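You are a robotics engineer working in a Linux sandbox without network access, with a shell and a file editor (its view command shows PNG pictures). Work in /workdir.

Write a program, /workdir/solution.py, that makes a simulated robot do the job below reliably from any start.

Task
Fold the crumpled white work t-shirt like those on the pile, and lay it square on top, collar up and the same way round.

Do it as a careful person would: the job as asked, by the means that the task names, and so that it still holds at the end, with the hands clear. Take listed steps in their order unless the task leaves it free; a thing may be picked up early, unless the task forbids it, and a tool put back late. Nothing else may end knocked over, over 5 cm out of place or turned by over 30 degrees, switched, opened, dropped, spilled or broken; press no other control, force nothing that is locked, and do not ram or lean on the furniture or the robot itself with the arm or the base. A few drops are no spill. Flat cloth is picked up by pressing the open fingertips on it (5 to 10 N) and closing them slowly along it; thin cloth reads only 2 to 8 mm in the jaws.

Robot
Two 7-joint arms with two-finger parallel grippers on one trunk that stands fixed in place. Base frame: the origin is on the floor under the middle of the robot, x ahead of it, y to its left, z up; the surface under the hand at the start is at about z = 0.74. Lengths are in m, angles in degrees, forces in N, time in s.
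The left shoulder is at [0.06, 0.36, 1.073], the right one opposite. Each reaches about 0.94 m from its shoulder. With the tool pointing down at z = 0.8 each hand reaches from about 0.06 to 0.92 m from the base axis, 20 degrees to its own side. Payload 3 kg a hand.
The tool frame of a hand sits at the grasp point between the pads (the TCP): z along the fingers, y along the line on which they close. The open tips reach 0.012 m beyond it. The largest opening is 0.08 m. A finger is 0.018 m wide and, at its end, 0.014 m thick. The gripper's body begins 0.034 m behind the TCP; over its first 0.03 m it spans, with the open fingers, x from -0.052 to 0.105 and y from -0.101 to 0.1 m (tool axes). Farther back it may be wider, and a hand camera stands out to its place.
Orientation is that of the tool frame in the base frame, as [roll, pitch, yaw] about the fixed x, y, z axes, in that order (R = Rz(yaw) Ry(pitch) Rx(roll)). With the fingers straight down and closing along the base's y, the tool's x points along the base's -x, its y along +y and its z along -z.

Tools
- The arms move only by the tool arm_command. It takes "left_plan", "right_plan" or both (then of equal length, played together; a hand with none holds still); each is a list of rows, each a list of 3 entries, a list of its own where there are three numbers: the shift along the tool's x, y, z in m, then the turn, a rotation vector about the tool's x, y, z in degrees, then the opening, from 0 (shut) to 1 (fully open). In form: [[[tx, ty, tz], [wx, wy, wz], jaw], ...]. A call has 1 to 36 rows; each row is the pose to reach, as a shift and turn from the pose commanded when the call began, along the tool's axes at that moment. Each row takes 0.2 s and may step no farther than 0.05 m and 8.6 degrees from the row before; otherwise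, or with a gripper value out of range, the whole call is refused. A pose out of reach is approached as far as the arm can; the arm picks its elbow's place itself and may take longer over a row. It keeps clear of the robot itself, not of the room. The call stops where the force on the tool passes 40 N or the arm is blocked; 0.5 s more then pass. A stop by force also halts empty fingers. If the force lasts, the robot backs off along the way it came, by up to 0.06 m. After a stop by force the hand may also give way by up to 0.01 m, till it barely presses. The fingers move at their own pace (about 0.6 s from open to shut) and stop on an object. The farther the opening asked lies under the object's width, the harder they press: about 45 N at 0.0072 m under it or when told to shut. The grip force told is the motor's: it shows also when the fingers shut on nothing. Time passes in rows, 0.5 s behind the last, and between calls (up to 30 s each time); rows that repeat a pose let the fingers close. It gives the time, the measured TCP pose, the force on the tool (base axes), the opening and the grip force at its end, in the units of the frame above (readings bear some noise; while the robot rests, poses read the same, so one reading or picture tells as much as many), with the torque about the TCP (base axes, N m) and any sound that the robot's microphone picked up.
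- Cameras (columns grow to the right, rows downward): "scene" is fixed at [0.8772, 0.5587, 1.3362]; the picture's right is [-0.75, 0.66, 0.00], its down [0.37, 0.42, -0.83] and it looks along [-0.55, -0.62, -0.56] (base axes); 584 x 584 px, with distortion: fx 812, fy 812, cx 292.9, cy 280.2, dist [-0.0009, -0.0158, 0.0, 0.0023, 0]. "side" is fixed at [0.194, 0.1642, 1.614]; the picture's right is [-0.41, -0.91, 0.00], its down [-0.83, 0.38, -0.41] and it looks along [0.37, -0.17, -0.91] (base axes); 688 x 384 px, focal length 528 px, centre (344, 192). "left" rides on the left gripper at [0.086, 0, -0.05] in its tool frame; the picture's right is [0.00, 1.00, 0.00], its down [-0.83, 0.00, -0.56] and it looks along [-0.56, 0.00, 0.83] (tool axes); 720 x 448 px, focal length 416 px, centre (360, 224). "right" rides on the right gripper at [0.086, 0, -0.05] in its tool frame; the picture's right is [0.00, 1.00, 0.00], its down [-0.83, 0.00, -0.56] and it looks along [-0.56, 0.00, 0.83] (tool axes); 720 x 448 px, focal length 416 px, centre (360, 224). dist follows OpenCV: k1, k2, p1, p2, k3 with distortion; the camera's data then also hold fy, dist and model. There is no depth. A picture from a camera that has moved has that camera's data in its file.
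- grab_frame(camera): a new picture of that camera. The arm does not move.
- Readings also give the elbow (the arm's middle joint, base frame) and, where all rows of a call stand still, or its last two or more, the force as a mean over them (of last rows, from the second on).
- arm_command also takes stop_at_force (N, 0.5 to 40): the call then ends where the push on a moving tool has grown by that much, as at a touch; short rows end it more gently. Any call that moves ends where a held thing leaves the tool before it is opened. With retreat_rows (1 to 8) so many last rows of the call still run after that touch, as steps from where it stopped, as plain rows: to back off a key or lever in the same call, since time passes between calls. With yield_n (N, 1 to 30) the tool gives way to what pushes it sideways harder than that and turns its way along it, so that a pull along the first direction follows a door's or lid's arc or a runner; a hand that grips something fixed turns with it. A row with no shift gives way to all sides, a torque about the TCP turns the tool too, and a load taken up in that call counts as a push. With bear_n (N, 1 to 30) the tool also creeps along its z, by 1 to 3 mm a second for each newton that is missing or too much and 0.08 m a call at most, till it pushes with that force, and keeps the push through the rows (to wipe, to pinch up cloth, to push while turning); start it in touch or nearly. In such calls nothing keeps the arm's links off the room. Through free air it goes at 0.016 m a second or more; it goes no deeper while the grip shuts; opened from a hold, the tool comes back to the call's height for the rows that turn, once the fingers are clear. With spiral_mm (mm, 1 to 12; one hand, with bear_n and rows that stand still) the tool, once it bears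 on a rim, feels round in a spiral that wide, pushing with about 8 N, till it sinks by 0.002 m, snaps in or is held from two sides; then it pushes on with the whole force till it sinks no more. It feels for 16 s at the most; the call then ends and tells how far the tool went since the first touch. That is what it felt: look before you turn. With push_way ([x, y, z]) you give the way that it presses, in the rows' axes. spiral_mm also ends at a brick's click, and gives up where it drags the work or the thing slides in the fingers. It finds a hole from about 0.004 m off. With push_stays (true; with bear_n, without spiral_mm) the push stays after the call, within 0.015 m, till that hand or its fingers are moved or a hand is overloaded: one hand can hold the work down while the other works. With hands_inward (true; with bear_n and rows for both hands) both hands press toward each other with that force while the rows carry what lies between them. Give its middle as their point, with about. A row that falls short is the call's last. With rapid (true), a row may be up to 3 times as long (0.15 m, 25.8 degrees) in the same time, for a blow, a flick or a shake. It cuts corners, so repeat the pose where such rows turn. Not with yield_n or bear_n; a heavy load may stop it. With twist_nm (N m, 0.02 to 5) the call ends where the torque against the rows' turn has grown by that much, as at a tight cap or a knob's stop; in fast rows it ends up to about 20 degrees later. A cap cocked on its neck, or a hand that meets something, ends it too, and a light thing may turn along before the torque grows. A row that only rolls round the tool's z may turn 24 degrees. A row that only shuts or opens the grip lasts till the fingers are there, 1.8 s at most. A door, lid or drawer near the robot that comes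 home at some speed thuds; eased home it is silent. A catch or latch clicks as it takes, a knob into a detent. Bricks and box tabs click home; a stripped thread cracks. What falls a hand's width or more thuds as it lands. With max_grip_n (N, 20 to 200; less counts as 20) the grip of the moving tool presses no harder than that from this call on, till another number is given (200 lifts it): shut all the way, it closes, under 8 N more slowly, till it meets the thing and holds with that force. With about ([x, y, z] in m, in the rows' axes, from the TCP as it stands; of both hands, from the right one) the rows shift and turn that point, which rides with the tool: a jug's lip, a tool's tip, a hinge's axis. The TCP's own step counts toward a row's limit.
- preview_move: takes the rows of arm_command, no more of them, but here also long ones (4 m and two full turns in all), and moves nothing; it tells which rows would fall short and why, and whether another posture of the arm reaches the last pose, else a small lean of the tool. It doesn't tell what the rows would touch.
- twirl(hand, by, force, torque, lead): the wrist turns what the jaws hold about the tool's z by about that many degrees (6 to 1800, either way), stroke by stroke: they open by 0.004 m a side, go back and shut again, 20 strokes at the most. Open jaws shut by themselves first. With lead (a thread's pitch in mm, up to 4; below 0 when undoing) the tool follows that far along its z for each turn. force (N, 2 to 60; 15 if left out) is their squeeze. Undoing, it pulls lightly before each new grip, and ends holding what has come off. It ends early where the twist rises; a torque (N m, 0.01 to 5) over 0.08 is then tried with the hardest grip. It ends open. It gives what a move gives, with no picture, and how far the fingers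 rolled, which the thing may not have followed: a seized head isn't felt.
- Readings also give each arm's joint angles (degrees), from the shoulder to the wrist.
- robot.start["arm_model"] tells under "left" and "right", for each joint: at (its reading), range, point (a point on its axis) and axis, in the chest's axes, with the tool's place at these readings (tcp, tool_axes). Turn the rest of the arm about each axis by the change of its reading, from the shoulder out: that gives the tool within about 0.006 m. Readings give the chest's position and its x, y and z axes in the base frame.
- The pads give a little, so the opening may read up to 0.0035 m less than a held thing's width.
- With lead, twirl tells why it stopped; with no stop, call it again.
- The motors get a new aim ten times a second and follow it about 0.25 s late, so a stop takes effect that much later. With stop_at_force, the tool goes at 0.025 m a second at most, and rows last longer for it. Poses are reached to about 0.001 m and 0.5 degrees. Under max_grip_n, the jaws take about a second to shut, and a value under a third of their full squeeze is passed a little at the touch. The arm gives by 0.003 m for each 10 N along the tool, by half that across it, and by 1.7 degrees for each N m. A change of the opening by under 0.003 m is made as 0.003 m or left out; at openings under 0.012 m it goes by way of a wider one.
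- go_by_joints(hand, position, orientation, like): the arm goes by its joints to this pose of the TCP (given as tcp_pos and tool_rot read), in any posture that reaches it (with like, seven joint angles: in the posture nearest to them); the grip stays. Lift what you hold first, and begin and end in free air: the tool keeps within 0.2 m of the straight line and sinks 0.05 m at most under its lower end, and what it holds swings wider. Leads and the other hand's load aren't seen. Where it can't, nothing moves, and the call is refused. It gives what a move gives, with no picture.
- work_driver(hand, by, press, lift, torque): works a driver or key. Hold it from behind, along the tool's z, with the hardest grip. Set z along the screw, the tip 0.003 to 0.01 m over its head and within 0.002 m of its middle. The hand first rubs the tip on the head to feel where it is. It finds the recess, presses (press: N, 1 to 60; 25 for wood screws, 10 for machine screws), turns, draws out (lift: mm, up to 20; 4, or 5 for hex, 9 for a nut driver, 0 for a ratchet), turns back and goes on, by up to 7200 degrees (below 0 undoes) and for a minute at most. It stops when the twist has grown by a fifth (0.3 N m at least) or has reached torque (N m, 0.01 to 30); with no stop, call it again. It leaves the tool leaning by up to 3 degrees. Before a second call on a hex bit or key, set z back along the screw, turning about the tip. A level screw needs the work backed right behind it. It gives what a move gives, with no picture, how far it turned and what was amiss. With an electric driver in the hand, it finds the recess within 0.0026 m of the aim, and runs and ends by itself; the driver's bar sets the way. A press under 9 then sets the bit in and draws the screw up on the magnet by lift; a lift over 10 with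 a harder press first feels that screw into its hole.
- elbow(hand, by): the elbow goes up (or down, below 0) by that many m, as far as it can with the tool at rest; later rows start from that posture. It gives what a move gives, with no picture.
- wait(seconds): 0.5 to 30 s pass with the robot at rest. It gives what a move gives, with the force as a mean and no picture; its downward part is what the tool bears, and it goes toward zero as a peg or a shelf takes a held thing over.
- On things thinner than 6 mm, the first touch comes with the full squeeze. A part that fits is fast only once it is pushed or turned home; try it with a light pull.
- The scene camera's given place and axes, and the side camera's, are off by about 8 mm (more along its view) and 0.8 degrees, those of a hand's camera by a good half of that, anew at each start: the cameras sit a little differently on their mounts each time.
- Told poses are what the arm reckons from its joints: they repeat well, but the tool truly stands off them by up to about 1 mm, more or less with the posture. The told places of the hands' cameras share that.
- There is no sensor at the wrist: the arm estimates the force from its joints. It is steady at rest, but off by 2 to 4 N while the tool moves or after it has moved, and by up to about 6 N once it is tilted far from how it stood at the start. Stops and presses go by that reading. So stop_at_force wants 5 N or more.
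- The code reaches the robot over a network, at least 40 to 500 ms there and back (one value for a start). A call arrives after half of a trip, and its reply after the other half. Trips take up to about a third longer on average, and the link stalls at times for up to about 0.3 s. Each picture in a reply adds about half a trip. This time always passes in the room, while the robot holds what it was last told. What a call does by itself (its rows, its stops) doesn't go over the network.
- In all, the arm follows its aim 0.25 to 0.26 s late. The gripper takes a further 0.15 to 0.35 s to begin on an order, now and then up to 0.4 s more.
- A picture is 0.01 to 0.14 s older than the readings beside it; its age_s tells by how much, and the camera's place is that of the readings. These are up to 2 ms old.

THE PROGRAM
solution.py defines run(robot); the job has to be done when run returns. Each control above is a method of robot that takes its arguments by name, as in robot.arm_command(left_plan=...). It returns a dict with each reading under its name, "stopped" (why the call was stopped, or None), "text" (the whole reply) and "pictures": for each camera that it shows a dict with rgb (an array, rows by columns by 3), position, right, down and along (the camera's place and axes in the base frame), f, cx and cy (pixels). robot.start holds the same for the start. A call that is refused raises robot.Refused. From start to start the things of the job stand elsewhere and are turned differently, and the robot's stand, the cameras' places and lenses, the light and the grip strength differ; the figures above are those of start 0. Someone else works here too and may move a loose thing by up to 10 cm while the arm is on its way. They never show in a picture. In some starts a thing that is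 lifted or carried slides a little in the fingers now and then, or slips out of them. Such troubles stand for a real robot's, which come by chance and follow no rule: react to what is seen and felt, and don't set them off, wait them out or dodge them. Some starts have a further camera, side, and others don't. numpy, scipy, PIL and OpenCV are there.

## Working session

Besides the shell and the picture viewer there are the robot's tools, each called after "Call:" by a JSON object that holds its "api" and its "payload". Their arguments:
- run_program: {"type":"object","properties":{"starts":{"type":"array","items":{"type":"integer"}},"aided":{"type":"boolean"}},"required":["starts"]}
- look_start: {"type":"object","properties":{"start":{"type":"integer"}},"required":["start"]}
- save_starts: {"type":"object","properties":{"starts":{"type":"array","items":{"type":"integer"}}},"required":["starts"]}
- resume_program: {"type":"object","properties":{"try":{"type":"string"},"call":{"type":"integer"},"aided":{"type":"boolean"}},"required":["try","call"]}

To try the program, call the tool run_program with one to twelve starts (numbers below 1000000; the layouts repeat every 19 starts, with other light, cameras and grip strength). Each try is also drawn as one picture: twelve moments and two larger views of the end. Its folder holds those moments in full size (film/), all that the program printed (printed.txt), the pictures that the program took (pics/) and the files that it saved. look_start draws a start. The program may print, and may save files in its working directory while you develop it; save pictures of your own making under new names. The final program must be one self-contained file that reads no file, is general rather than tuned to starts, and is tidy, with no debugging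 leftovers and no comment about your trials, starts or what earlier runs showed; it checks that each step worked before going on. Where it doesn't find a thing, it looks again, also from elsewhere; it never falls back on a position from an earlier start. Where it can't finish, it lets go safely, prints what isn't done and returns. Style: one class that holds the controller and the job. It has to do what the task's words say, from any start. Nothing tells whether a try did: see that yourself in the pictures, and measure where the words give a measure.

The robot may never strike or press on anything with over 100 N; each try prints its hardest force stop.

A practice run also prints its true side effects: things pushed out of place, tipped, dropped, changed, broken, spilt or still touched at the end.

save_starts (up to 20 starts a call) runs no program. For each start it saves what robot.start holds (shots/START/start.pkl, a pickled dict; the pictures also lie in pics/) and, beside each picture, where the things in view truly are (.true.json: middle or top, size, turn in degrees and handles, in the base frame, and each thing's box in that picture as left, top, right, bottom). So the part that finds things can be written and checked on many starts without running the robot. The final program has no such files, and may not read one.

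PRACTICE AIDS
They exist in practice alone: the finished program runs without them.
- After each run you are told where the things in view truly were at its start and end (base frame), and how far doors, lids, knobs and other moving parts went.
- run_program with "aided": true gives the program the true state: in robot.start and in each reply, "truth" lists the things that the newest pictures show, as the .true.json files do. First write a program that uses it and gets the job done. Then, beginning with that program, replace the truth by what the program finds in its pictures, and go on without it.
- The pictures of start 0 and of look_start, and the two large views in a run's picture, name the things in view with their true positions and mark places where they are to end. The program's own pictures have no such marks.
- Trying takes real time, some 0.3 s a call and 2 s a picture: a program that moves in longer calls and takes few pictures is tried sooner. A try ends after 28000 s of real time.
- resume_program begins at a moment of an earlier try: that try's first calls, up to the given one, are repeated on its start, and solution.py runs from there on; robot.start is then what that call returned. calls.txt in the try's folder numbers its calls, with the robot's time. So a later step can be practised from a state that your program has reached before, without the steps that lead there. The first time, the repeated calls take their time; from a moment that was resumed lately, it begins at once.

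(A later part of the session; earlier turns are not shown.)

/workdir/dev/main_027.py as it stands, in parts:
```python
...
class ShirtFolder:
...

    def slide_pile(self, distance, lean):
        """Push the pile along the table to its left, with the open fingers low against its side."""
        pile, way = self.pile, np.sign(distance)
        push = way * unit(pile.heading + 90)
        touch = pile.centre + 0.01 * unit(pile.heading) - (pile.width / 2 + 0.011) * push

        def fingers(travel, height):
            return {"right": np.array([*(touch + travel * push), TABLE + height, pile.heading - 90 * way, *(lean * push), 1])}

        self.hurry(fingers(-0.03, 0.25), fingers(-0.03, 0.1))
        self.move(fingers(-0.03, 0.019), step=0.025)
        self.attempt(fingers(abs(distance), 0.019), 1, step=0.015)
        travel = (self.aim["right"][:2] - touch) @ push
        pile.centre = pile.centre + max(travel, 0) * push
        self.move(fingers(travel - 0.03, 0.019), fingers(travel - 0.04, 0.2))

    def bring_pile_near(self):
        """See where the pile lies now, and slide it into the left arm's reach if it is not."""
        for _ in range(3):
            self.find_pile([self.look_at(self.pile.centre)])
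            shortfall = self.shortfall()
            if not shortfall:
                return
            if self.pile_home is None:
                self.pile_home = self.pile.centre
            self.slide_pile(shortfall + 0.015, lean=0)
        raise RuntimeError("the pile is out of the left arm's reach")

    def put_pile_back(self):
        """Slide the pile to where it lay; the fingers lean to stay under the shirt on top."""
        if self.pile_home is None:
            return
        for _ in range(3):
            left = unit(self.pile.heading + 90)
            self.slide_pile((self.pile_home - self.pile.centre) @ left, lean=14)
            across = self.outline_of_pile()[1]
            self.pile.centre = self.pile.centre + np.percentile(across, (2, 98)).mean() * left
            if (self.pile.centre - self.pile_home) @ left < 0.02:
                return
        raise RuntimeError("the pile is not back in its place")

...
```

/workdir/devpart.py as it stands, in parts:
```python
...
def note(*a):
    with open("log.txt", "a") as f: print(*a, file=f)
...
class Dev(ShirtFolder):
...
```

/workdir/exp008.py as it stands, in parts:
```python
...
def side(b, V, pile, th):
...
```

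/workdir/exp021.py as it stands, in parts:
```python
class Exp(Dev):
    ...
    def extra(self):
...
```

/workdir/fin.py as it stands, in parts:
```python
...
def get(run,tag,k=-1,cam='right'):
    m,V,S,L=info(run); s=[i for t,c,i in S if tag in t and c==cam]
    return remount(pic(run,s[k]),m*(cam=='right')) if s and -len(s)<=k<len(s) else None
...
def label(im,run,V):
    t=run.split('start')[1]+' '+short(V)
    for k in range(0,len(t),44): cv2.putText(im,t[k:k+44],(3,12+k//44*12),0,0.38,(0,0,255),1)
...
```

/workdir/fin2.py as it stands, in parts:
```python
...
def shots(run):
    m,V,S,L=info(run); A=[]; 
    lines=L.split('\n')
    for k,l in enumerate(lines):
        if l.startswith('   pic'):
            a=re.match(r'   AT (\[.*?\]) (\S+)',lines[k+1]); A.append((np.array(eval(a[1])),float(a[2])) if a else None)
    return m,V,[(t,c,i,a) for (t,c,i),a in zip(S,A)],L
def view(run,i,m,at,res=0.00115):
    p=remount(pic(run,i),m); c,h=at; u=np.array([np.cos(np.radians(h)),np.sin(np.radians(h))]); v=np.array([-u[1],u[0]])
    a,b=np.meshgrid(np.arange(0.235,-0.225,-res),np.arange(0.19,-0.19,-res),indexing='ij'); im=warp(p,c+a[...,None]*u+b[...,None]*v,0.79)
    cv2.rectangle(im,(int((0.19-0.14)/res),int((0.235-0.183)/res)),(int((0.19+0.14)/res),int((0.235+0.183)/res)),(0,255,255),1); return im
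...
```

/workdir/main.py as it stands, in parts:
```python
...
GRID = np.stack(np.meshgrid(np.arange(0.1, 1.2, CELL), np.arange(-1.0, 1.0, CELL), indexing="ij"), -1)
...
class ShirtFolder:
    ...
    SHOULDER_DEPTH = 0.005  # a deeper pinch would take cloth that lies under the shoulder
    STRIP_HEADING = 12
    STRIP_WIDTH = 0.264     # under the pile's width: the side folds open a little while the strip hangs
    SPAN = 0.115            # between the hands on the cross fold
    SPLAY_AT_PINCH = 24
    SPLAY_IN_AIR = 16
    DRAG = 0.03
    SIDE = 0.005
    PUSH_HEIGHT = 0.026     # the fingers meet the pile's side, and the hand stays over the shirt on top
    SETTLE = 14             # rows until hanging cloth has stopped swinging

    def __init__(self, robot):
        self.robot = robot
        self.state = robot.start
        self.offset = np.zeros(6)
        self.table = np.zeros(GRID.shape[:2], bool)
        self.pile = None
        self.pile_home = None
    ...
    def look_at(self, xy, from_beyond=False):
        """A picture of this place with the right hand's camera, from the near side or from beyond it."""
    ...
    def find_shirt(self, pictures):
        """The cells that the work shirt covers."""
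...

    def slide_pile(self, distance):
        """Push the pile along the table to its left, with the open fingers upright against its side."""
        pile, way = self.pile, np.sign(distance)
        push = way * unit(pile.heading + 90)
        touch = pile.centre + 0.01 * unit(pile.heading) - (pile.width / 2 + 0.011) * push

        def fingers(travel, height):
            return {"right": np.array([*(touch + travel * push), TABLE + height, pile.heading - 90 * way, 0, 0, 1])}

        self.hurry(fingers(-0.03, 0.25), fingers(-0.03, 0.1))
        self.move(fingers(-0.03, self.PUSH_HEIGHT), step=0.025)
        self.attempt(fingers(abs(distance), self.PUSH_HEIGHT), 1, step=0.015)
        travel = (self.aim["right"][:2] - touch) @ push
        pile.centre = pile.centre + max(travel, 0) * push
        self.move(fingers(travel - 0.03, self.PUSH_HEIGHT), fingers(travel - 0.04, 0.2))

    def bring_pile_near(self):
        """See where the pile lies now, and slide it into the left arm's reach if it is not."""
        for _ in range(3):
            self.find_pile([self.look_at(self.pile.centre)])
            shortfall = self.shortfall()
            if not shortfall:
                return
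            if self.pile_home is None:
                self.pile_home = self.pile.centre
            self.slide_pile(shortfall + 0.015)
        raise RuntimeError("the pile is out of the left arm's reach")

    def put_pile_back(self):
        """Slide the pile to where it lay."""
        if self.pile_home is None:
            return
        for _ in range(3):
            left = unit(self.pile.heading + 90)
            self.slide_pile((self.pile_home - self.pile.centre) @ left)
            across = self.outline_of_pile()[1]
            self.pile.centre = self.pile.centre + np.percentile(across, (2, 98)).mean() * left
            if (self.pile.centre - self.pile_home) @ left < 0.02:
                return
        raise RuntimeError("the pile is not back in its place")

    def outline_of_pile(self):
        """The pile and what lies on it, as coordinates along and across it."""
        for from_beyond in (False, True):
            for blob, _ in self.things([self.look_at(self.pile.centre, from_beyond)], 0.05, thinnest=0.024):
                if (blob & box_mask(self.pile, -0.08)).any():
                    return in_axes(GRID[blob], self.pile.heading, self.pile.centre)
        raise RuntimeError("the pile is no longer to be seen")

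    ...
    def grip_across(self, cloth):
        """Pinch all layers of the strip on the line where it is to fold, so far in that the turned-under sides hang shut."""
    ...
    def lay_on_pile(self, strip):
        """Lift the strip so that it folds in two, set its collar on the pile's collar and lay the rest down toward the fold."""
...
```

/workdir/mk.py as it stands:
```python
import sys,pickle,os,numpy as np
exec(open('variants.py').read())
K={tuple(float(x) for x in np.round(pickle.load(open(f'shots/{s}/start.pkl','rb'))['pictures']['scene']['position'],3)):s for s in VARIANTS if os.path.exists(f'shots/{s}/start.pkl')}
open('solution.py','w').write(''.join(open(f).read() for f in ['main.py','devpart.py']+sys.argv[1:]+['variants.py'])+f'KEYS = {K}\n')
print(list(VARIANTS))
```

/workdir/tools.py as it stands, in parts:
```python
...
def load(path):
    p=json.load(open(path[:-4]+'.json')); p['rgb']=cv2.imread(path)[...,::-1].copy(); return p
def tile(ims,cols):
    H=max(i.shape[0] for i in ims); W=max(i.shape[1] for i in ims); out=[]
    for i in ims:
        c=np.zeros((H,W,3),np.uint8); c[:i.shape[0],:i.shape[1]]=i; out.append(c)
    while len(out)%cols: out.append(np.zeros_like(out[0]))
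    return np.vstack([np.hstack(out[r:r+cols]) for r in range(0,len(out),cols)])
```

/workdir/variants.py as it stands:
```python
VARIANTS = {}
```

```bash
cd /workdir && sed 's/| l .*| r/| r/' runs/028_start231/log.txt | cut -c1-220; ls runs/028_start231/film
```

```text
OFFSET [-0.00094, -0.0005, 0.00133, -0.00218, -0.00111, -0.00024]
VARIANT 3 {}
[107.5] look_at<outline_of_pile   | r [0.4111, -0.3776, 1.3401] F=[-0.2, -0.7, -0.6] w=0.0798 g=0.1 q=[4, -16, -4, 94, -2, 124, -1]
   pic 1 ('look_at<outline_of_pile', 'right', np.float64(107.5))
   AT [0.4606, -0.3784] 2.7
OUTLINE [-0.188  0.182 -0.149  0.151  0.18   0.138]
[109.8] slide_pile<put_pile_back   | r [0.4597, -0.1984, 0.8401] F=[-0.1, -0.9, 1.0] w=0.0798 g=0.0 q=[26, 8, -4, 150, 2, 22, -72]
[110.9] slide_pile<put_pile_back   | r [0.4629, -0.1991, 0.7656] F=[0.3, -0.6, 0.1] w=0.0798 g=0.0 q=[24, 22, -2, 147, 5, 11, -74]
[112.8] slide_pile<put_pile_back FAIL stopped in row 7 (right hand): the force on the tool passed its limit  | r [0.466, -0.2723, 0.7693] F=[-1.5, -1.1, 0.3] w=0.0798 g=0.0 q=[14, 20, -1, 151, 4, 10, -84]
[114.5] slide_pile<put_pile_back   | r [0.4658, -0.2332, 0.9401] F=[0.6, -2.0, -1.2] w=0.0798 g=0.1 q=[18, -8, -1, 150, 1, 39, -76]
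[116.1] look_at<outline_of_pile   | r [0.416, -0.424, 1.3399] F=[1.2, -0.7, -0.5] w=0.0798 g=0.2 q=[-4, -15, -4, 92, -4, 124, -8]
   pic 2 ('look_at<outline_of_pile', 'right', np.float64(116.1))
   AT [0.4626, -0.4216] 2.7
OUTLINE [-0.19   0.178 -0.153  0.146  0.18   0.138]
[118.3] slide_pile<put_pile_back   | r [0.4595, -0.2416, 0.8409] F=[0.2, -1.9, 1.0] w=0.0798 g=0.0 q=[19, 6, -2, 153, 2, 22, -78]
[119.7] slide_pile<put_pile_back   | r [0.4642, -0.2441, 0.7657] F=[1.7, -3.0, 1.9] w=0.0798 g=0.1 q=[17, 21, 0, 150, 4, 10, -80]
[121.3] slide_pile<put_pile_back FAIL stopped in row 6 (right hand): the force on the tool passed its limit  | r [0.4673, -0.3005, 0.7706] F=[0.5, -0.2, -1.6] w=0.0798 g=0.0 q=[8, 19, 0, 151, 3, 10, -87]
[123.0] slide_pile<put_pile_back   | r [0.4663, -0.262, 0.9401] F=[2.3, -0.6, 0.1] w=0.0798 g=0.1 q=[13, -10, 1, 151, 1, 39, -80]
[124.8] look_at<outline_of_pile   | r [0.419, -0.4539, 1.3383] F=[1.3, -2.9, -0.6] w=0.0798 g=0.1 q=[-9, -13, -2, 91, -5, 124, -13]
   pic 3 ('look_at<outline_of_pile', 'right', np.float64(124.8))
   AT [0.464, -0.4498] 2.7
OUTLINE [-0.187  0.181 -0.155  0.146  0.18   0.138]
[127.1] slide_pile<put_pile_back   | r [0.4598, -0.2685, 0.8423] F=[-1.6, -0.5, 1.0] w=0.0798 g=0.2 q=[14, 5, -1, 154, 2, 21, -82]
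[128.4] slide_pile<put_pile_back   | r [0.4658, -0.272, 0.7659] F=[-0.4, -1.7, -0.8] w=0.0798 g=0.1 q=[12, 20, 0, 151, 4, 9, -84]
[130.1] slide_pile<put_pile_back FAIL stopped in row 6 (right hand): the force on the tool passed its limit  | r [0.4686, -0.3242, 0.7684] F=[1.4, -0.4, -0.4] w=0.0798 g=0.0 q=[5, 20, 0, 152, 3, 9, -90]
[131.8] slide_pile<put_pile_back   | r [0.4666, -0.2863, 0.94] F=[1.9, -1.4, -0.7] w=0.0798 g=0.0 q=[9, -10, 1, 152, 1, 38, -84]
[133.4] look_at<outline_of_pile   | r [0.4176, -0.477, 1.339] F=[1.3, 0.0, -2.6] w=0.0798 g=0.1 q=[-12, -13, -2, 90, -6, 123, -17]
   pic 4 ('look_at<outline_of_pile', 'right', np.float64(133.4))
   AT [0.4651, -0.4735] 2.7
OUTLINE [-0.187  0.182 -0.155  0.146  0.18   0.138]
00_0s.png
01_13s.png
02_24s.png
03_36s.png
04_46s.png
05_60s.png
06_67s.png
07_94s.png
08_99s.png
09_113s.png
10_120s.png
11_134s.png
```

View /workdir/runs/028_start231/film.png

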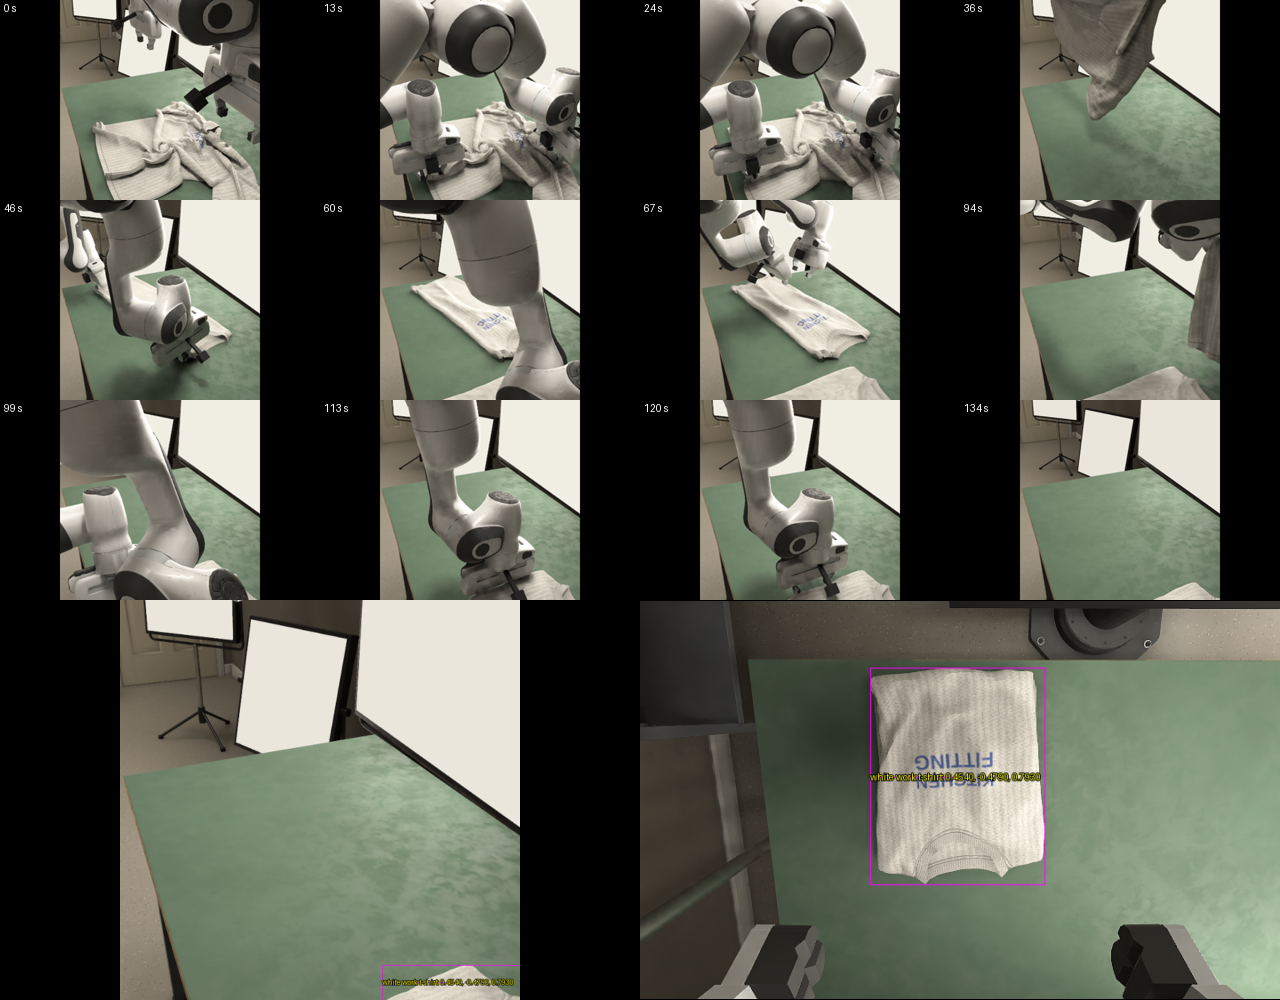

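```bash
cd /workdir && python - <<'E'
s=open('main.py').read()
s=s.replace("pile.heading - 90 * way, 0, 0, 1])}","pile.heading - 90 * way, *(self.PUSH_LEAN * push), 1])}")
s=s.replace("    SETTLE = 14 ","    PUSH_LEAN = 0\n    SETTLE = 14 ")
open('main.py','w').write(s)
E
cat > exp028.py <<'E'
def run(robot):
    d = Dev(robot); d.offset = np.array([-0.00094, -0.0005, 0.00133, -0.00218, -0.00111, -0.00024])
    d.pile = SimpleNamespace(centre=np.array([0.4606, -0.3784]), heading=2.7, length=0.361, width=0.276)
    d.pile_home = np.array([0.4665, -0.5936])
    note("OFFSET", d.offset.tolist()); note("VARIANT 3", {})
    d.table = (GRID[..., 0] > 0.28) & (GRID[..., 0] < 0.95) & (abs(GRID[..., 1]) < 0.8)
    d.outline_of_pile()
    for lean, h in ((14, 0.016), (0, 0.034), (14, 0.034), (20, 0.0165), (7, 0.015)):
        note("TEST", lean, h); y = d.pile.centre[1]
        d.PUSH_LEAN, d.PUSH_HEIGHT = lean, h; d.slide_pile(-0.2); d.outline_of_pile()
        d.PUSH_LEAN, d.PUSH_HEIGHT = 10, 0.028; d.slide_pile(y - d.pile.centre[1])
E
python mk.py exp028.py
```

```text
[]
```

Call:
{"api": "resume_program", "payload": {"try": "027_start231", "call": 39}}

```text
start 231: the program crashed; ended at 128 s after 12 calls; force stops 2, the hardest at 40 N; side effects: shirt pile was pushed out of place; shirt pile was pushed out of place; picture: runs/029_start231/film.png
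truly, at the start (base frame, m): white work t-shirt middle [0.567, -0.074, 0.752], its own corners (two of the hem, then the upper outer ends) [[0.334, 0.163, 0.742], [0.31, -0.261, 0.742], [0.669, -0.391, 0.757], [0.717, 0.173, 0.741]], the middle of its top edge [0.719, -0.096, 0.745], 55% lying open; folded white t-shirt middle [0.469, -0.594, 0.769], turned -89.0 degrees; folded white t-shirt middle [0.486, -0.589, 0.749], turned -91.0 degrees
truly, at the end (base frame, m): white work t-shirt middle [0.456, -0.474, 0.793], its own corners (two of the hem, then the upper outer ends) [[0.585, -0.4, 0.782], [0.565, -0.489, 0.793], [0.574, -0.448, 0.786], [0.554, -0.421, 0.792]], the middle of its top edge [0.631, -0.46, 0.781], 28% lying open; folded white t-shirt middle [0.49, -0.518, 0.749], turned -88.0 degrees; folded white t-shirt middle [0.473, -0.476, 0.769], turned -87.0 degrees
Traceback (most recent call last):
  File "solution.py", line 738, in run
    d.PUSH_LEAN, d.PUSH_HEIGHT = 10, 0.028; d.slide_pile(y - d.pile.centre[1])
                                            ~~~~~~~~~~~~^^^^^^^^^^^^^^^^^^^^^^
  File "solution.py", line 548, in slide_pile
    self.move(fingers(travel - 0.03, self.PUSH_HEIGHT), fingers(travel - 0.04, 0.2))
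    ~~~~~~~~~^^^^^^^^^^^^^^^^^^^^^^^^^^^^^^^^^^^^^^^^^^^^^^^^^^^^^^^^^^^^^^^^^^^^^^^
  File "solution.py", line 338, in move
    raise RuntimeError(self.state["stopped"] or "an arm fell short of its pose")
RuntimeError: stopped in row 2 (right hand): the force on the tool passed its limit at 40 N (the readings are from after the stop); the commanded pose is now the measured one
```

```bash
cd /workdir && sed 's/| l .*| r/| r/; s/w=.*//' runs/029_start231/log.txt | grep -v "look_at\|AT " | cut -c1-160; COLS=6 RES=0.0016 python fin2.py 029 'look_at<outline' 0,1,2,3,4,5
```

```text
OFFSET [-0.00094, -0.0005, 0.00133, -0.00218, -0.00111, -0.00024]
VARIANT 3 {}
OUTLINE [-0.188  0.182 -0.149  0.151  0.18   0.138]
TEST 14 0.016
[110.5] slide_pile<run   | r [0.4598, -0.199, 0.8391] F=[-0.5, 0.4, 0.4] 
[111.8] slide_pile<run   | r [0.4616, -0.1989, 0.7559] F=[-0.7, -0.6, 0.6] 
[115.8] slide_pile<run   | r [0.4728, -0.4288, 0.756] F=[0.0, 2.3, 0.6] 
[118.3] slide_pile<run   | r [0.4731, -0.3896, 0.9403] F=[2.0, 1.4, 0.4] 
OUTLINE [-0.185  0.185 -0.149  0.151  0.18   0.138]
[123.1] slide_pile<run   | r [0.4846, -0.7561, 0.8399] F=[1.7, 1.3, -0.2] 
[124.2] slide_pile<run   | r [0.4882, -0.7555, 0.7676] F=[0.3, -2.2, -0.2] 
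[126.9] slide_pile<run FAIL stopped in row 11 (right hand): the force on the tool passed its limit | r [0.4832, -0.629, 0.7737] F=[0.1, -1.6, 0.2] 
[127.7] slide_pile<run FAIL stopped in row 2 (right hand): the force on the tool passed its limit  | r [0.4833, -0.634, 0.7735] F=[1.1, -1.5, 0.7] 
```

```bash
cd /workdir && python - <<'E'
import json,glob
Z=set()
for f in glob.glob('shots/*/pics/*.true.json'):
    for t in json.load(open(f))['things']:
        if 'folded' in t['name']: Z.add(t['middle'][2])
print(Z)
s=open('main.py').read()
s=s.replace('''    def slide_pile(self, distance):
        """Push the pile along the table to its left, with the open fingers upright against its side."""''','''    def slide_pile(self, distance, lean):
        """Push the pile along the table to its left, with the open fingers against the side of its lowest shirt."""''')
s=s.replace("*(self.PUSH_LEAN * push), 1])}","*(lean * push), 1])}").replace("    PUSH_LEAN = 0\n","")
s=s.replace("    PUSH_HEIGHT = 0.026     # the fingers meet the pile's side, and the hand stays over the shirt on top\n","    PUSH_HEIGHT = 0.016     # the fingertips just clear the table; any higher, they would climb the pile's edge\n")
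s=s.replace("self.slide_pile(shortfall + 0.015)","self.slide_pile(shortfall + 0.015, lean=0)")
s=s.replace("self.slide_pile((self.pile_home - self.pile.centre) @ left)","self.slide_pile((self.pile_home - self.pile.centre) @ left, lean=14)")
s=s.replace('"""Slide the pile to where it lay."""','"""Slide the pile to where it lay; the fingers lean to stay under the shirt on top."""')
open('main.py','w').write(s)
E
cat > exp028.py <<'E'
def run(robot):
    d = Dev(robot); d.offset = np.array([-0.00094, -0.0005, 0.00133, -0.00218, -0.00111, -0.00024])
    d.pile = SimpleNamespace(centre=np.array([0.4606, -0.3784]), heading=2.7, length=0.361, width=0.276)
    d.pile_home = np.array([0.4665, -0.5936])
    note("OFFSET", d.offset.tolist()); note("VARIANT 3", {})
    d.table = (GRID[..., 0] > 0.28) & (GRID[..., 0] < 0.95) & (abs(GRID[..., 1]) < 0.8)
    d.outline_of_pile()
    for k in range(3):
        d.slide_pile(-0.2, 14); d.outline_of_pile(); d.slide_pile(0.2, 14)
    d.put_pile_back()
E
python mk.py exp028.py
```

```text
[]Traceback (most recent call last):
  File "<stdin>", line 5, in <module>
KeyError: 'middle'
```

Call:
{"api": "resume_program", "payload": {"try": "027_start231", "call": 39}}

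```text
start 231: the program crashed; ended at 108 s after 2 calls; force stops 0; side effects: shirt pile was pushed out of place; picture: runs/030_start231/film.png
truly, at the start (base frame, m): white work t-shirt middle [0.567, -0.074, 0.752], its own corners (two of the hem, then the upper outer ends) [[0.334, 0.163, 0.742], [0.31, -0.261, 0.742], [0.669, -0.391, 0.757], [0.717, 0.173, 0.741]], the middle of its top edge [0.719, -0.096, 0.745], 55% lying open; folded white t-shirt middle [0.469, -0.594, 0.769], turned -89.0 degrees; folded white t-shirt middle [0.486, -0.589, 0.749], turned -91.0 degrees
truly, at the end (base frame, m): white work t-shirt middle [0.448, -0.379, 0.793], its own corners (two of the hem, then the upper outer ends) [[0.577, -0.307, 0.782], [0.558, -0.396, 0.793], [0.567, -0.356, 0.787], [0.547, -0.328, 0.792]], the middle of its top edge [0.624, -0.367, 0.781], 28% lying open
Traceback (most recent call last):
  File "solution.py", line 736, in run
    d.slide_pile(-0.2, 14); d.outline_of_pile(); d.slide_pile(0.2, 14)
    ~~~~~~~~~~~~^^^^^^^^^^
TypeError: ShirtFolder.slide_pile() takes 2 positional arguments but 3 were given
```

```bash
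cd /workdir && sed 's/| l .*| r/| r/; s/w=.*//' runs/030_start231/log.txt | grep "OUTL\|FAIL\| 0.75" | cut -c1-160; COLS=5 RES=0.0016 python fin2.py 030 'look_at<outline' 0,1,2,3,4
```

```text
OUTLINE [-0.188  0.182 -0.149  0.151  0.18   0.138]
```

```bash
cd /workdir && python - <<'E'
import json,glob
s=open('main.py').read()
s=s.replace('''    def slide_pile(self, distance):
        """Push the pile along the table to its left, with the open fingers upright against its side."""''','''    def slide_pile(self, distance, lean):
        """Push the pile along the table to its left, with the open fingers against the side of its lowest shirt."""''')
s=s.replace("*(self.PUSH_LEAN * push), 1])}","*(lean * push), 1])}").replace("    PUSH_LEAN = 0\n","")
s=s.replace("    PUSH_HEIGHT = 0.026     # the fingers meet the pile's side, and the hand stays over the shirt on top\n","    PUSH_HEIGHT = 0.016     # the fingertips just clear the table; any higher, they would climb the pile's edge\n")
s=s.replace("self.slide_pile(shortfall + 0.015)","self.slide_pile(shortfall + 0.015, lean=0)")
s=s.replace("self.slide_pile((self.pile_home - self.pile.centre) @ left)","self.slide_pile((self.pile_home - self.pile.centre) @ left, lean=14)")
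s=s.replace('"""Slide the pile to where it lay."""','"""Slide the pile to where it lay; the fingers lean to stay under the shirt on top."""')
open('main.py','w').write(s)
Z=set()
for f in glob.glob('shots/*/pics/*.true.json'):
    for t in json.load(open(f))['things']:
        if 'folded' in t['name']: Z.add(tuple((k,v[2]) for k,v in t.items() if k in('top','middle','size'))); T=t
print(Z,T)
E
python mk.py exp028.py; grep -n "slide_pile\|PUSH_" main.py
```

```text
{(('size', 0.02),)} {'name': 'folded white t-shirt', 'centre': [0.586, -0.389, 0.749], 'size': [0.286, 0.372, 0.02], 'yaw': -91.0, 'tilt': 0, 'foot_top_z': [0.736, 0.762]}
[]
279:    PUSH_HEIGHT = 0.016     # the fingertips just clear the table; any higher, they would climb the pile's edge
533:    def slide_pile(self, distance, lean):
543:        self.move(fingers(-0.03, self.PUSH_HEIGHT), step=0.025)
544:        self.attempt(fingers(abs(distance), self.PUSH_HEIGHT), 1, step=0.015)
547:        self.move(fingers(travel - 0.03, self.PUSH_HEIGHT), fingers(travel - 0.04, 0.2))
558:            self.slide_pile(shortfall + 0.015, lean=0)
567:            self.slide_pile((self.pile_home - self.pile.centre) @ left, lean=14)
```

Call:
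{"api": "resume_program", "payload": {"try": "027_start231", "call": 39}}

```text
start 231: the program ran to its end; ended at 187 s after 38 calls; force stops 0; side effects: none; picture: runs/031_start231/film.png
truly, at the start (base frame, m): white work t-shirt middle [0.567, -0.074, 0.752], its own corners (two of the hem, then the upper outer ends) [[0.334, 0.163, 0.742], [0.31, -0.261, 0.742], [0.669, -0.391, 0.757], [0.717, 0.173, 0.741]], the middle of its top edge [0.719, -0.096, 0.745], 55% lying open; folded white t-shirt middle [0.469, -0.594, 0.769], turned -89.0 degrees; folded white t-shirt middle [0.486, -0.589, 0.749], turned -91.0 degrees
truly, at the end (base frame, m): white work t-shirt middle [0.459, -0.595, 0.793], its own corners (two of the hem, then the upper outer ends) [[0.588, -0.521, 0.782], [0.568, -0.611, 0.792], [0.577, -0.57, 0.786], [0.557, -0.543, 0.791]], the middle of its top edge [0.634, -0.582, 0.781], 29% lying open
```

```bash
cd /workdir && sed 's/| l .*| r/| r/; s/w=.*//' runs/031_start231/log.txt | grep "OUTL\|FAIL\| 0.75" | cut -c1-160; COLS=5 RES=0.0016 python fin2.py 031 'look_at<outline' 0,1,2,3,4
```

```text
OUTLINE [-0.188  0.182 -0.149  0.151  0.18   0.138]
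[111.1] slide_pile<run   | r [0.4615, -0.1987, 0.7555] F=[1.2, -0.4, 1.5] 
[115.0] slide_pile<run   | r [0.4735, -0.4291, 0.7548] F=[2.1, 0.2, -0.9] 
OUTLINE [-0.185  0.185 -0.148  0.151  0.18   0.138]
[122.2] slide_pile<run   | r [0.488, -0.7561, 0.7566] F=[0.6, -0.7, -0.7] 
[126.2] slide_pile<run   | r [0.4778, -0.5273, 0.7559] F=[-0.1, -2.9, 1.6] 
[132.8] slide_pile<run   | r [0.4619, -0.1996, 0.7557] F=[1.0, -0.7, 1.7] 
[137.5] slide_pile<run   | r [0.4735, -0.4288, 0.7557] F=[1.7, -1.8, 0.5] 
OUTLINE [-0.185  0.185 -0.151  0.149  0.18   0.138]
[145.0] slide_pile<run   | r [0.4879, -0.7566, 0.7555] F=[1.4, -3.2, -1.0] 
[148.9] slide_pile<run   | r [0.478, -0.5264, 0.7565] F=[0.2, -3.4, -2.1] 
[154.9] slide_pile<run   | r [0.4616, -0.1999, 0.755] F=[0.9, -1.8, 0.2] 
[158.9] slide_pile<run   | r [0.4729, -0.4288, 0.7555] F=[0.2, 1.4, -0.1] 
OUTLINE [-0.187  0.183 -0.149  0.15   0.18   0.138]
[166.7] slide_pile<run   | r [0.4878, -0.7565, 0.756] F=[0.7, -1.6, -2.0] 
[170.6] slide_pile<run   | r [0.4771, -0.5269, 0.7565] F=[-0.3, -3.4, -0.8] 
[178.2] slide_pile<put_pile_back   | r [0.4616, -0.199, 0.7561] F=[1.0, -3.1, -0.2] 
[183.1] slide_pile<put_pile_back   | r [0.474, -0.4435, 0.7552] F=[0.5, -1.3, -0.1] 
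OUTLINE [-0.188  0.182 -0.15   0.149  0.18   0.138]
```

```bash
cd /workdir && cat > rs.py <<'E'
"""rs.py RUN_startN 'dict of variant' [extra.py]: build a solution that resumes before the cross fold"""
import sys,re,os,subprocess
run='runs/'+sys.argv[1]; L=open(run+'/log.txt').read()
off=re.search(r'OFFSET (.*)',L)[1]; P=re.findall(r'PILE (\[.*?\]) (\S+) (\S+) (\S+)',L)[-1]; S=re.findall(r'STRIP (\[.*?\])',L)[-1]
t=re.findall(r'\[([\d.]+)\] look_at<bring_pile_near',L)[-1]
call=[l.split()[0] for l in open(run+'/calls.txt') if 'arm_command' in l and abs(float(l.split()[1])-float(t))<0.11][0]
open('exp.py','w').write(f'''def run(robot):
    d = Dev(robot); d.offset = np.array({off}); V = {sys.argv[2]}; d.__dict__.update(V)
    d.pile = SimpleNamespace(centre=np.array({P[0]}), heading={P[1]}, length={P[2]}, width={P[3]})
    note("OFFSET", d.offset.tolist()); note("VARIANT 0", V)
    cloth = d.find_shirt([d.look_at(np.array({S}))])
    d.lay_on_pile(d.grip_across(cloth)); d.outline_of_pile()
    if hasattr(d, "extra"): d.extra()
''')
subprocess.run(['python','mk.py']+sys.argv[3:]+['exp.py']); print('call',call)
E
python rs.py 027_start229 "{}"; python rs.py 027_start230 "{}";  python rs.py 027_start237 "{}"; grep -h "lay_on_pile" runs/027_start237/log.txt runs/027_start229/log.txt | cut -c1-260
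```

```text
[]
call 28
[]
call 26
[]
call 26
[74.7] lay_on_pile<fold   | l [0.6394, 0.288, 1.1861] F=[-1.8, -1.0, -1.9] w=0.0073 g=26.6 q=[-28, 28, 47, 69, -9, 112, -151] | r [0.5267, 0.263, 1.1848] F=[3.6, 1.2, 0.1] w=0.0064 g=23.2 q=[55, 34, 3, 59, -20, 71, 49]
[83.6] lay_on_pile<fold   | l [0.7436, -0.2175, 1.1841] F=[-0.5, -3.2, -2.1] w=0.007 g=25.5 q=[34, 50, 17, 46, -48, 42, -32] | r [0.7481, -0.3354, 1.1847] F=[1.1, 4.5, -2.3] w=0.0062 g=22.1 q=[15, 4, -13, 113, 55, 20, -143]
[88.7] lay_on_pile<fold   | l [0.4088, -0.2314, 0.8134] F=[0.3, -1.8, 2.1] w=0.0067 g=24.3 q=[27, 46, 30, 109, -28, 12, -15] | r [0.4136, -0.3502, 0.8119] F=[1.3, 2.0, 2.0] w=0.0062 g=21.7 q=[13, 7, -14, 157, 58, 31, -148]
[90.8] let_go<lay_on_pile   | l [0.4286, -0.231, 0.9028] F=[0.3, 1.6, -0.2] w=0.0319 g=0.1 q=[19, 38, 39, 109, -23, 22, -20] | r [0.4339, -0.351, 0.9016] F=[0.1, 0.2, -1.3] w=0.0322 g=0.0 q=[15, -9, -21, 157, 34, 40, -126]
[93.0] lay_on_pile<fold   | l [0.4495, 0.0398, 1.0402] F=[-0.5, -0.8, -0.3] w=0.0319 g=0.0 q=[-20, -10, 58, 129, 10, 57, -58] | r [0.4502, -0.3393, 1.0396] F=[-0.2, -0.5, 0.7] w=0.0322 g=0.1 q=[-2, -26, 5, 150, 3, 56, -59]
[96.8] lay_on_pile<fold   | l [0.639, 0.3044, 1.1859] F=[-2.4, -2.7, -4.9] w=0.0082 g=34.4 q=[-32, 30, 51, 69, -11, 113, -151] | r [0.5267, 0.2775, 1.1859] F=[4.4, 1.2, -0.1] w=0.0068 g=21.8 q=[56, 38, 2, 53, -19, 73, 48]
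[106.3] lay_on_pile<fold   | l [0.7473, -0.221, 1.1842] F=[1.9, -4.3, 2.1] w=0.0078 g=32.3 q=[34, 52, 18, 44, -51, 41, -30] | r [0.7521, -0.3382, 1.1842] F=[0.0, 3.1, -1.7] w=0.0065 g=21.0 q=[14, 5, -12, 112, 60, 19, -148]
[111.8] lay_on_pile<fold   | l [0.4131, -0.2351, 0.8144] F=[0.9, -4.1, 1.9] w=0.0075 g=32.0 q=[26, 47, 32, 107, -31, 13, -13] | r [0.4173, -0.3534, 0.8125] F=[0.8, 2.5, -0.3] w=0.0065 g=20.9 q=[12, 8, -14, 156, 57, 31, -148]
[119.2] let_go<lay_on_pile   | l [0.433, -0.2329, 0.9022] F=[1.0, -0.8, -0.5] w=0.0326 g=0.0 q=[17, 41, 42, 107, -27, 23, -17] | r [0.4372, -0.3528, 0.9018] F=[0.9, -1.8, -1.5] w=0.0323 g=0.1 q=[15, -8, -21, 156, 34, 40, -126]
[121.5] lay_on_pile<fold   | l [0.4494, 0.0366, 1.0401] F=[1.5, -0.8, -0.8] w=0.0326 g=0.0 q=[-23, -10, 61, 129, 11, 57, -58] | r [0.4498, -0.3429, 1.0397] F=[1.4, -1.7, -0.2] w=0.0323 g=0.1 q=[-2, -26, 5, 150, 2, 56, -59]
```

Call:
{"api": "resume_program", "payload": {"try": "027_start237", "call": 26}}

```text
start 237: the program ran to its end; ended at 102 s after 15 calls; force stops 0; side effects: shirt pile was pushed out of place; picture: runs/032_start237/film.png
truly, at the start (base frame, m): white work t-shirt middle [0.695, 0.155, 0.752], its own corners (two of the hem, then the upper outer ends) [[0.432, 0.358, 0.742], [0.467, -0.065, 0.742], [0.841, -0.145, 0.757], [0.81, 0.421, 0.741]], the middle of its top edge [0.849, 0.154, 0.745], 55% lying open; folded white t-shirt middle [0.569, -0.394, 0.769], turned -89.0 degrees; folded white t-shirt middle [0.586, -0.389, 0.749], turned -91.0 degrees
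truly, at the end (base frame, m): white work t-shirt middle [0.547, -0.289, 0.793], its own corners (two of the hem, then the upper outer ends) [[0.663, -0.232, 0.785], [0.659, -0.321, 0.781], [0.672, -0.253, 0.791], [0.622, -0.234, 0.79]], the middle of its top edge [0.73, -0.265, 0.781], 28% lying open
```

```bash
cd /workdir && python rs.py 027_start237 "dict(SPLAY_AT_PINCH=28)"
```

```text
[]
call 26
```

Call:
{"api": "resume_program", "payload": {"try": "027_start237", "call": 26}}

```text
start 237: the program ran to its end; ended at 103 s after 15 calls; force stops 0; side effects: shirt pile was pushed out of place; picture: runs/033_start237/film.png
truly, at the start (base frame, m): white work t-shirt middle [0.695, 0.155, 0.752], its own corners (two of the hem, then the upper outer ends) [[0.432, 0.358, 0.742], [0.467, -0.065, 0.742], [0.841, -0.145, 0.757], [0.81, 0.421, 0.741]], the middle of its top edge [0.849, 0.154, 0.745], 55% lying open; folded white t-shirt middle [0.569, -0.394, 0.769], turned -89.0 degrees; folded white t-shirt middle [0.586, -0.389, 0.749], turned -91.0 degrees
truly, at the end (base frame, m): white work t-shirt middle [0.546, -0.288, 0.792], its own corners (two of the hem, then the upper outer ends) [[0.669, -0.216, 0.784], [0.667, -0.322, 0.783], [0.667, -0.254, 0.785], [0.619, -0.242, 0.787]], the middle of its top edge [0.732, -0.265, 0.781], 28% lying open
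```

```bash
cd /workdir && python rs.py 027_start237 "dict(DRAG=0.06)"
```

```text
[]
call 26
```

Call:
{"api": "resume_program", "payload": {"try": "027_start237", "call": 26}}

```text
start 237: the program ran to its end; ended at 99 s after 15 calls; force stops 0; side effects: shirt pile was pushed out of place; picture: runs/034_start237/film.png
truly, at the start (base frame, m): white work t-shirt middle [0.695, 0.155, 0.752], its own corners (two of the hem, then the upper outer ends) [[0.432, 0.358, 0.742], [0.467, -0.065, 0.742], [0.841, -0.145, 0.757], [0.81, 0.421, 0.741]], the middle of its top edge [0.849, 0.154, 0.745], 55% lying open; folded white t-shirt middle [0.569, -0.394, 0.769], turned -89.0 degrees; folded white t-shirt middle [0.586, -0.389, 0.749], turned -91.0 degrees
truly, at the end (base frame, m): white work t-shirt middle [0.548, -0.287, 0.792], its own corners (two of the hem, then the upper outer ends) [[0.661, -0.233, 0.787], [0.674, -0.319, 0.785], [0.679, -0.258, 0.785], [0.616, -0.233, 0.794]], the middle of its top edge [0.73, -0.259, 0.781], 28% lying open
```

```bash
cd /workdir && cat > fr.py <<'E'
"""fr.py 032 033 ...: finals of these run numbers side by side"""
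import sys,os
from fin2 import *
ims=[]
for rn in sys.argv[1:]:
    for run in sorted(glob.glob(f'runs/{rn}*'),key=lambda r:int(r.split('start')[1])):
        m,V,S,L=shots(run); S=[s for s in S if re.search('look_at<outline',s[0]) and s[1]=='right']
        for k in eval('[%s]'%os.environ.get('K','0')):
            if -len(S)<=k<len(S): im=view(run,S[k][2],m,S[k][3],float(os.environ.get('RES',0.0012))); label(im,run,V); ims.append(im)
        print(run, re.findall(r'OUTLINE (.*)',L)[:1], 'FAIL' in L)
cv2.imwrite('v/o.jpg',tools.tile(ims,int(os.environ.get('COLS',4))),[1,88])
E
python fr.py 027_start237 032 033 034
```

```text
runs/027_start237 ['[-0.206  0.189 -0.138  0.154  0.181  0.138]'] False
runs/032_start237 ['[-0.192  0.188 -0.147  0.144  0.182  0.138]'] False
runs/033_start237 ['[-0.194  0.188 -0.151  0.147  0.182  0.138]'] False
runs/034_start237 ['[-0.189  0.188 -0.146  0.147  0.182  0.138]'] False
```

View /workdir/v/o.jpg

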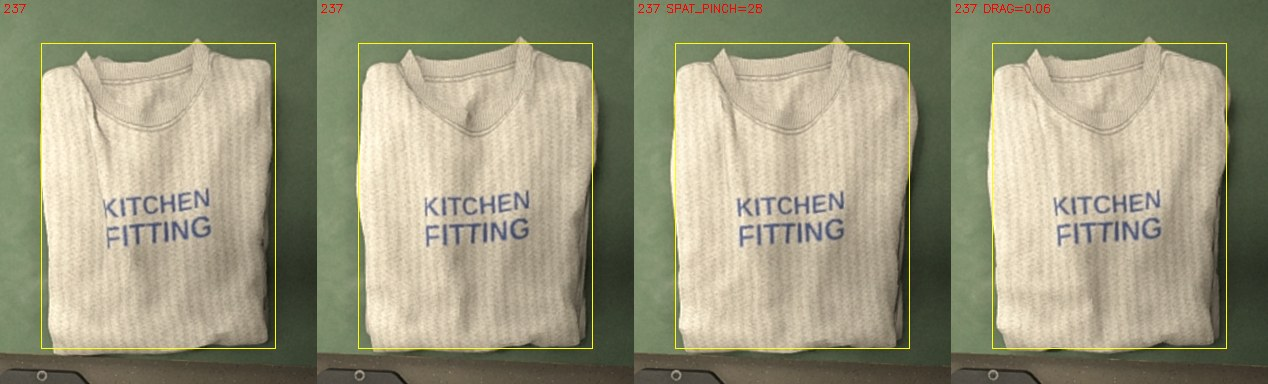

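```bash
cd /workdir && for r in $(ls -d runs/*| cut -d_ -f1 | sort -u); do d=$(ls -d ${r}_* | head -1); echo "$r $(ls -d ${r}_* | wc -l) $(grep -h -o "HEM_GRIP = [0-9.]*\|SHOULDER_GRIP = [0-9.]*\|STRIP_WIDTH = [0-9.]*" $d/solution.py | tr '\n' ' ') $(cat ${r}_*/log.txt 2>/dev/null | grep VARIANT | grep -o "'HEM[A-Z_]*': [0-9.]*" | sort | uniq -c | tr '\n' ' ')"; done; python fin.py s 027
```

```text
runs/002 1  
runs/003 3  
runs/004 8  
runs/005 8  
runs/006 1  
runs/007 12  
runs/008 12  
runs/009 12  
runs/010 12  
runs/011 12  
runs/012 12  
runs/013 12 HEM_GRIP = 0.129 SHOULDER_GRIP = 0.048        6 'HEM_GRIP': 0.115 
runs/015 12 HEM_GRIP = 0.129 SHOULDER_GRIP = 0.048  
runs/016 12 HEM_GRIP = 0.129 SHOULDER_GRIP = 0.048  
runs/017 12 HEM_GRIP = 0.129 SHOULDER_GRIP = 0.048  
runs/018 12 HEM_GRIP = 0.129 SHOULDER_GRIP = 0.048 STRIP_WIDTH = 0.262  
runs/019 1 HEM_GRIP = 0.129 SHOULDER_GRIP = 0.048 STRIP_WIDTH = 0.262  
runs/020 1 HEM_GRIP = 0.129 SHOULDER_GRIP = 0.048 STRIP_WIDTH = 0.262  
runs/022 12 HEM_GRIP = 0.129 SHOULDER_GRIP = 0.048 STRIP_WIDTH = 0.262  
runs/023 1 HEM_GRIP = 0.129 SHOULDER_GRIP = 0.048 STRIP_WIDTH = 0.262  
runs/024 1 HEM_GRIP = 0.129 SHOULDER_GRIP = 0.048 STRIP_WIDTH = 0.262  
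runs/025 1 HEM_GRIP = 0.129 SHOULDER_GRIP = 0.048 STRIP_WIDTH = 0.262  
runs/026 1 HEM_GRIP = 0.129 SHOULDER_GRIP = 0.048 STRIP_WIDTH = 0.262  
runs/027 12 HEM_GRIP = 0.129 SHOULDER_GRIP = 0.048 STRIP_WIDTH = 0.264  
runs/028 1 HEM_GRIP = 0.129 SHOULDER_GRIP = 0.048 STRIP_WIDTH = 0.264  
runs/029 1 HEM_GRIP = 0.129 SHOULDER_GRIP = 0.048 STRIP_WIDTH = 0.264  
runs/030 1 HEM_GRIP = 0.129 SHOULDER_GRIP = 0.048 STRIP_WIDTH = 0.264  
runs/031 1 HEM_GRIP = 0.129 SHOULDER_GRIP = 0.048 STRIP_WIDTH = 0.264  
runs/032 1 HEM_GRIP = 0.129 SHOULDER_GRIP = 0.048 STRIP_WIDTH = 0.264  
runs/033 1 HEM_GRIP = 0.129 SHOULDER_GRIP = 0.048 STRIP_WIDTH = 0.264  
runs/034 1 HEM_GRIP = 0.129 SHOULDER_GRIP = 0.048 STRIP_WIDTH = 0.264  
```

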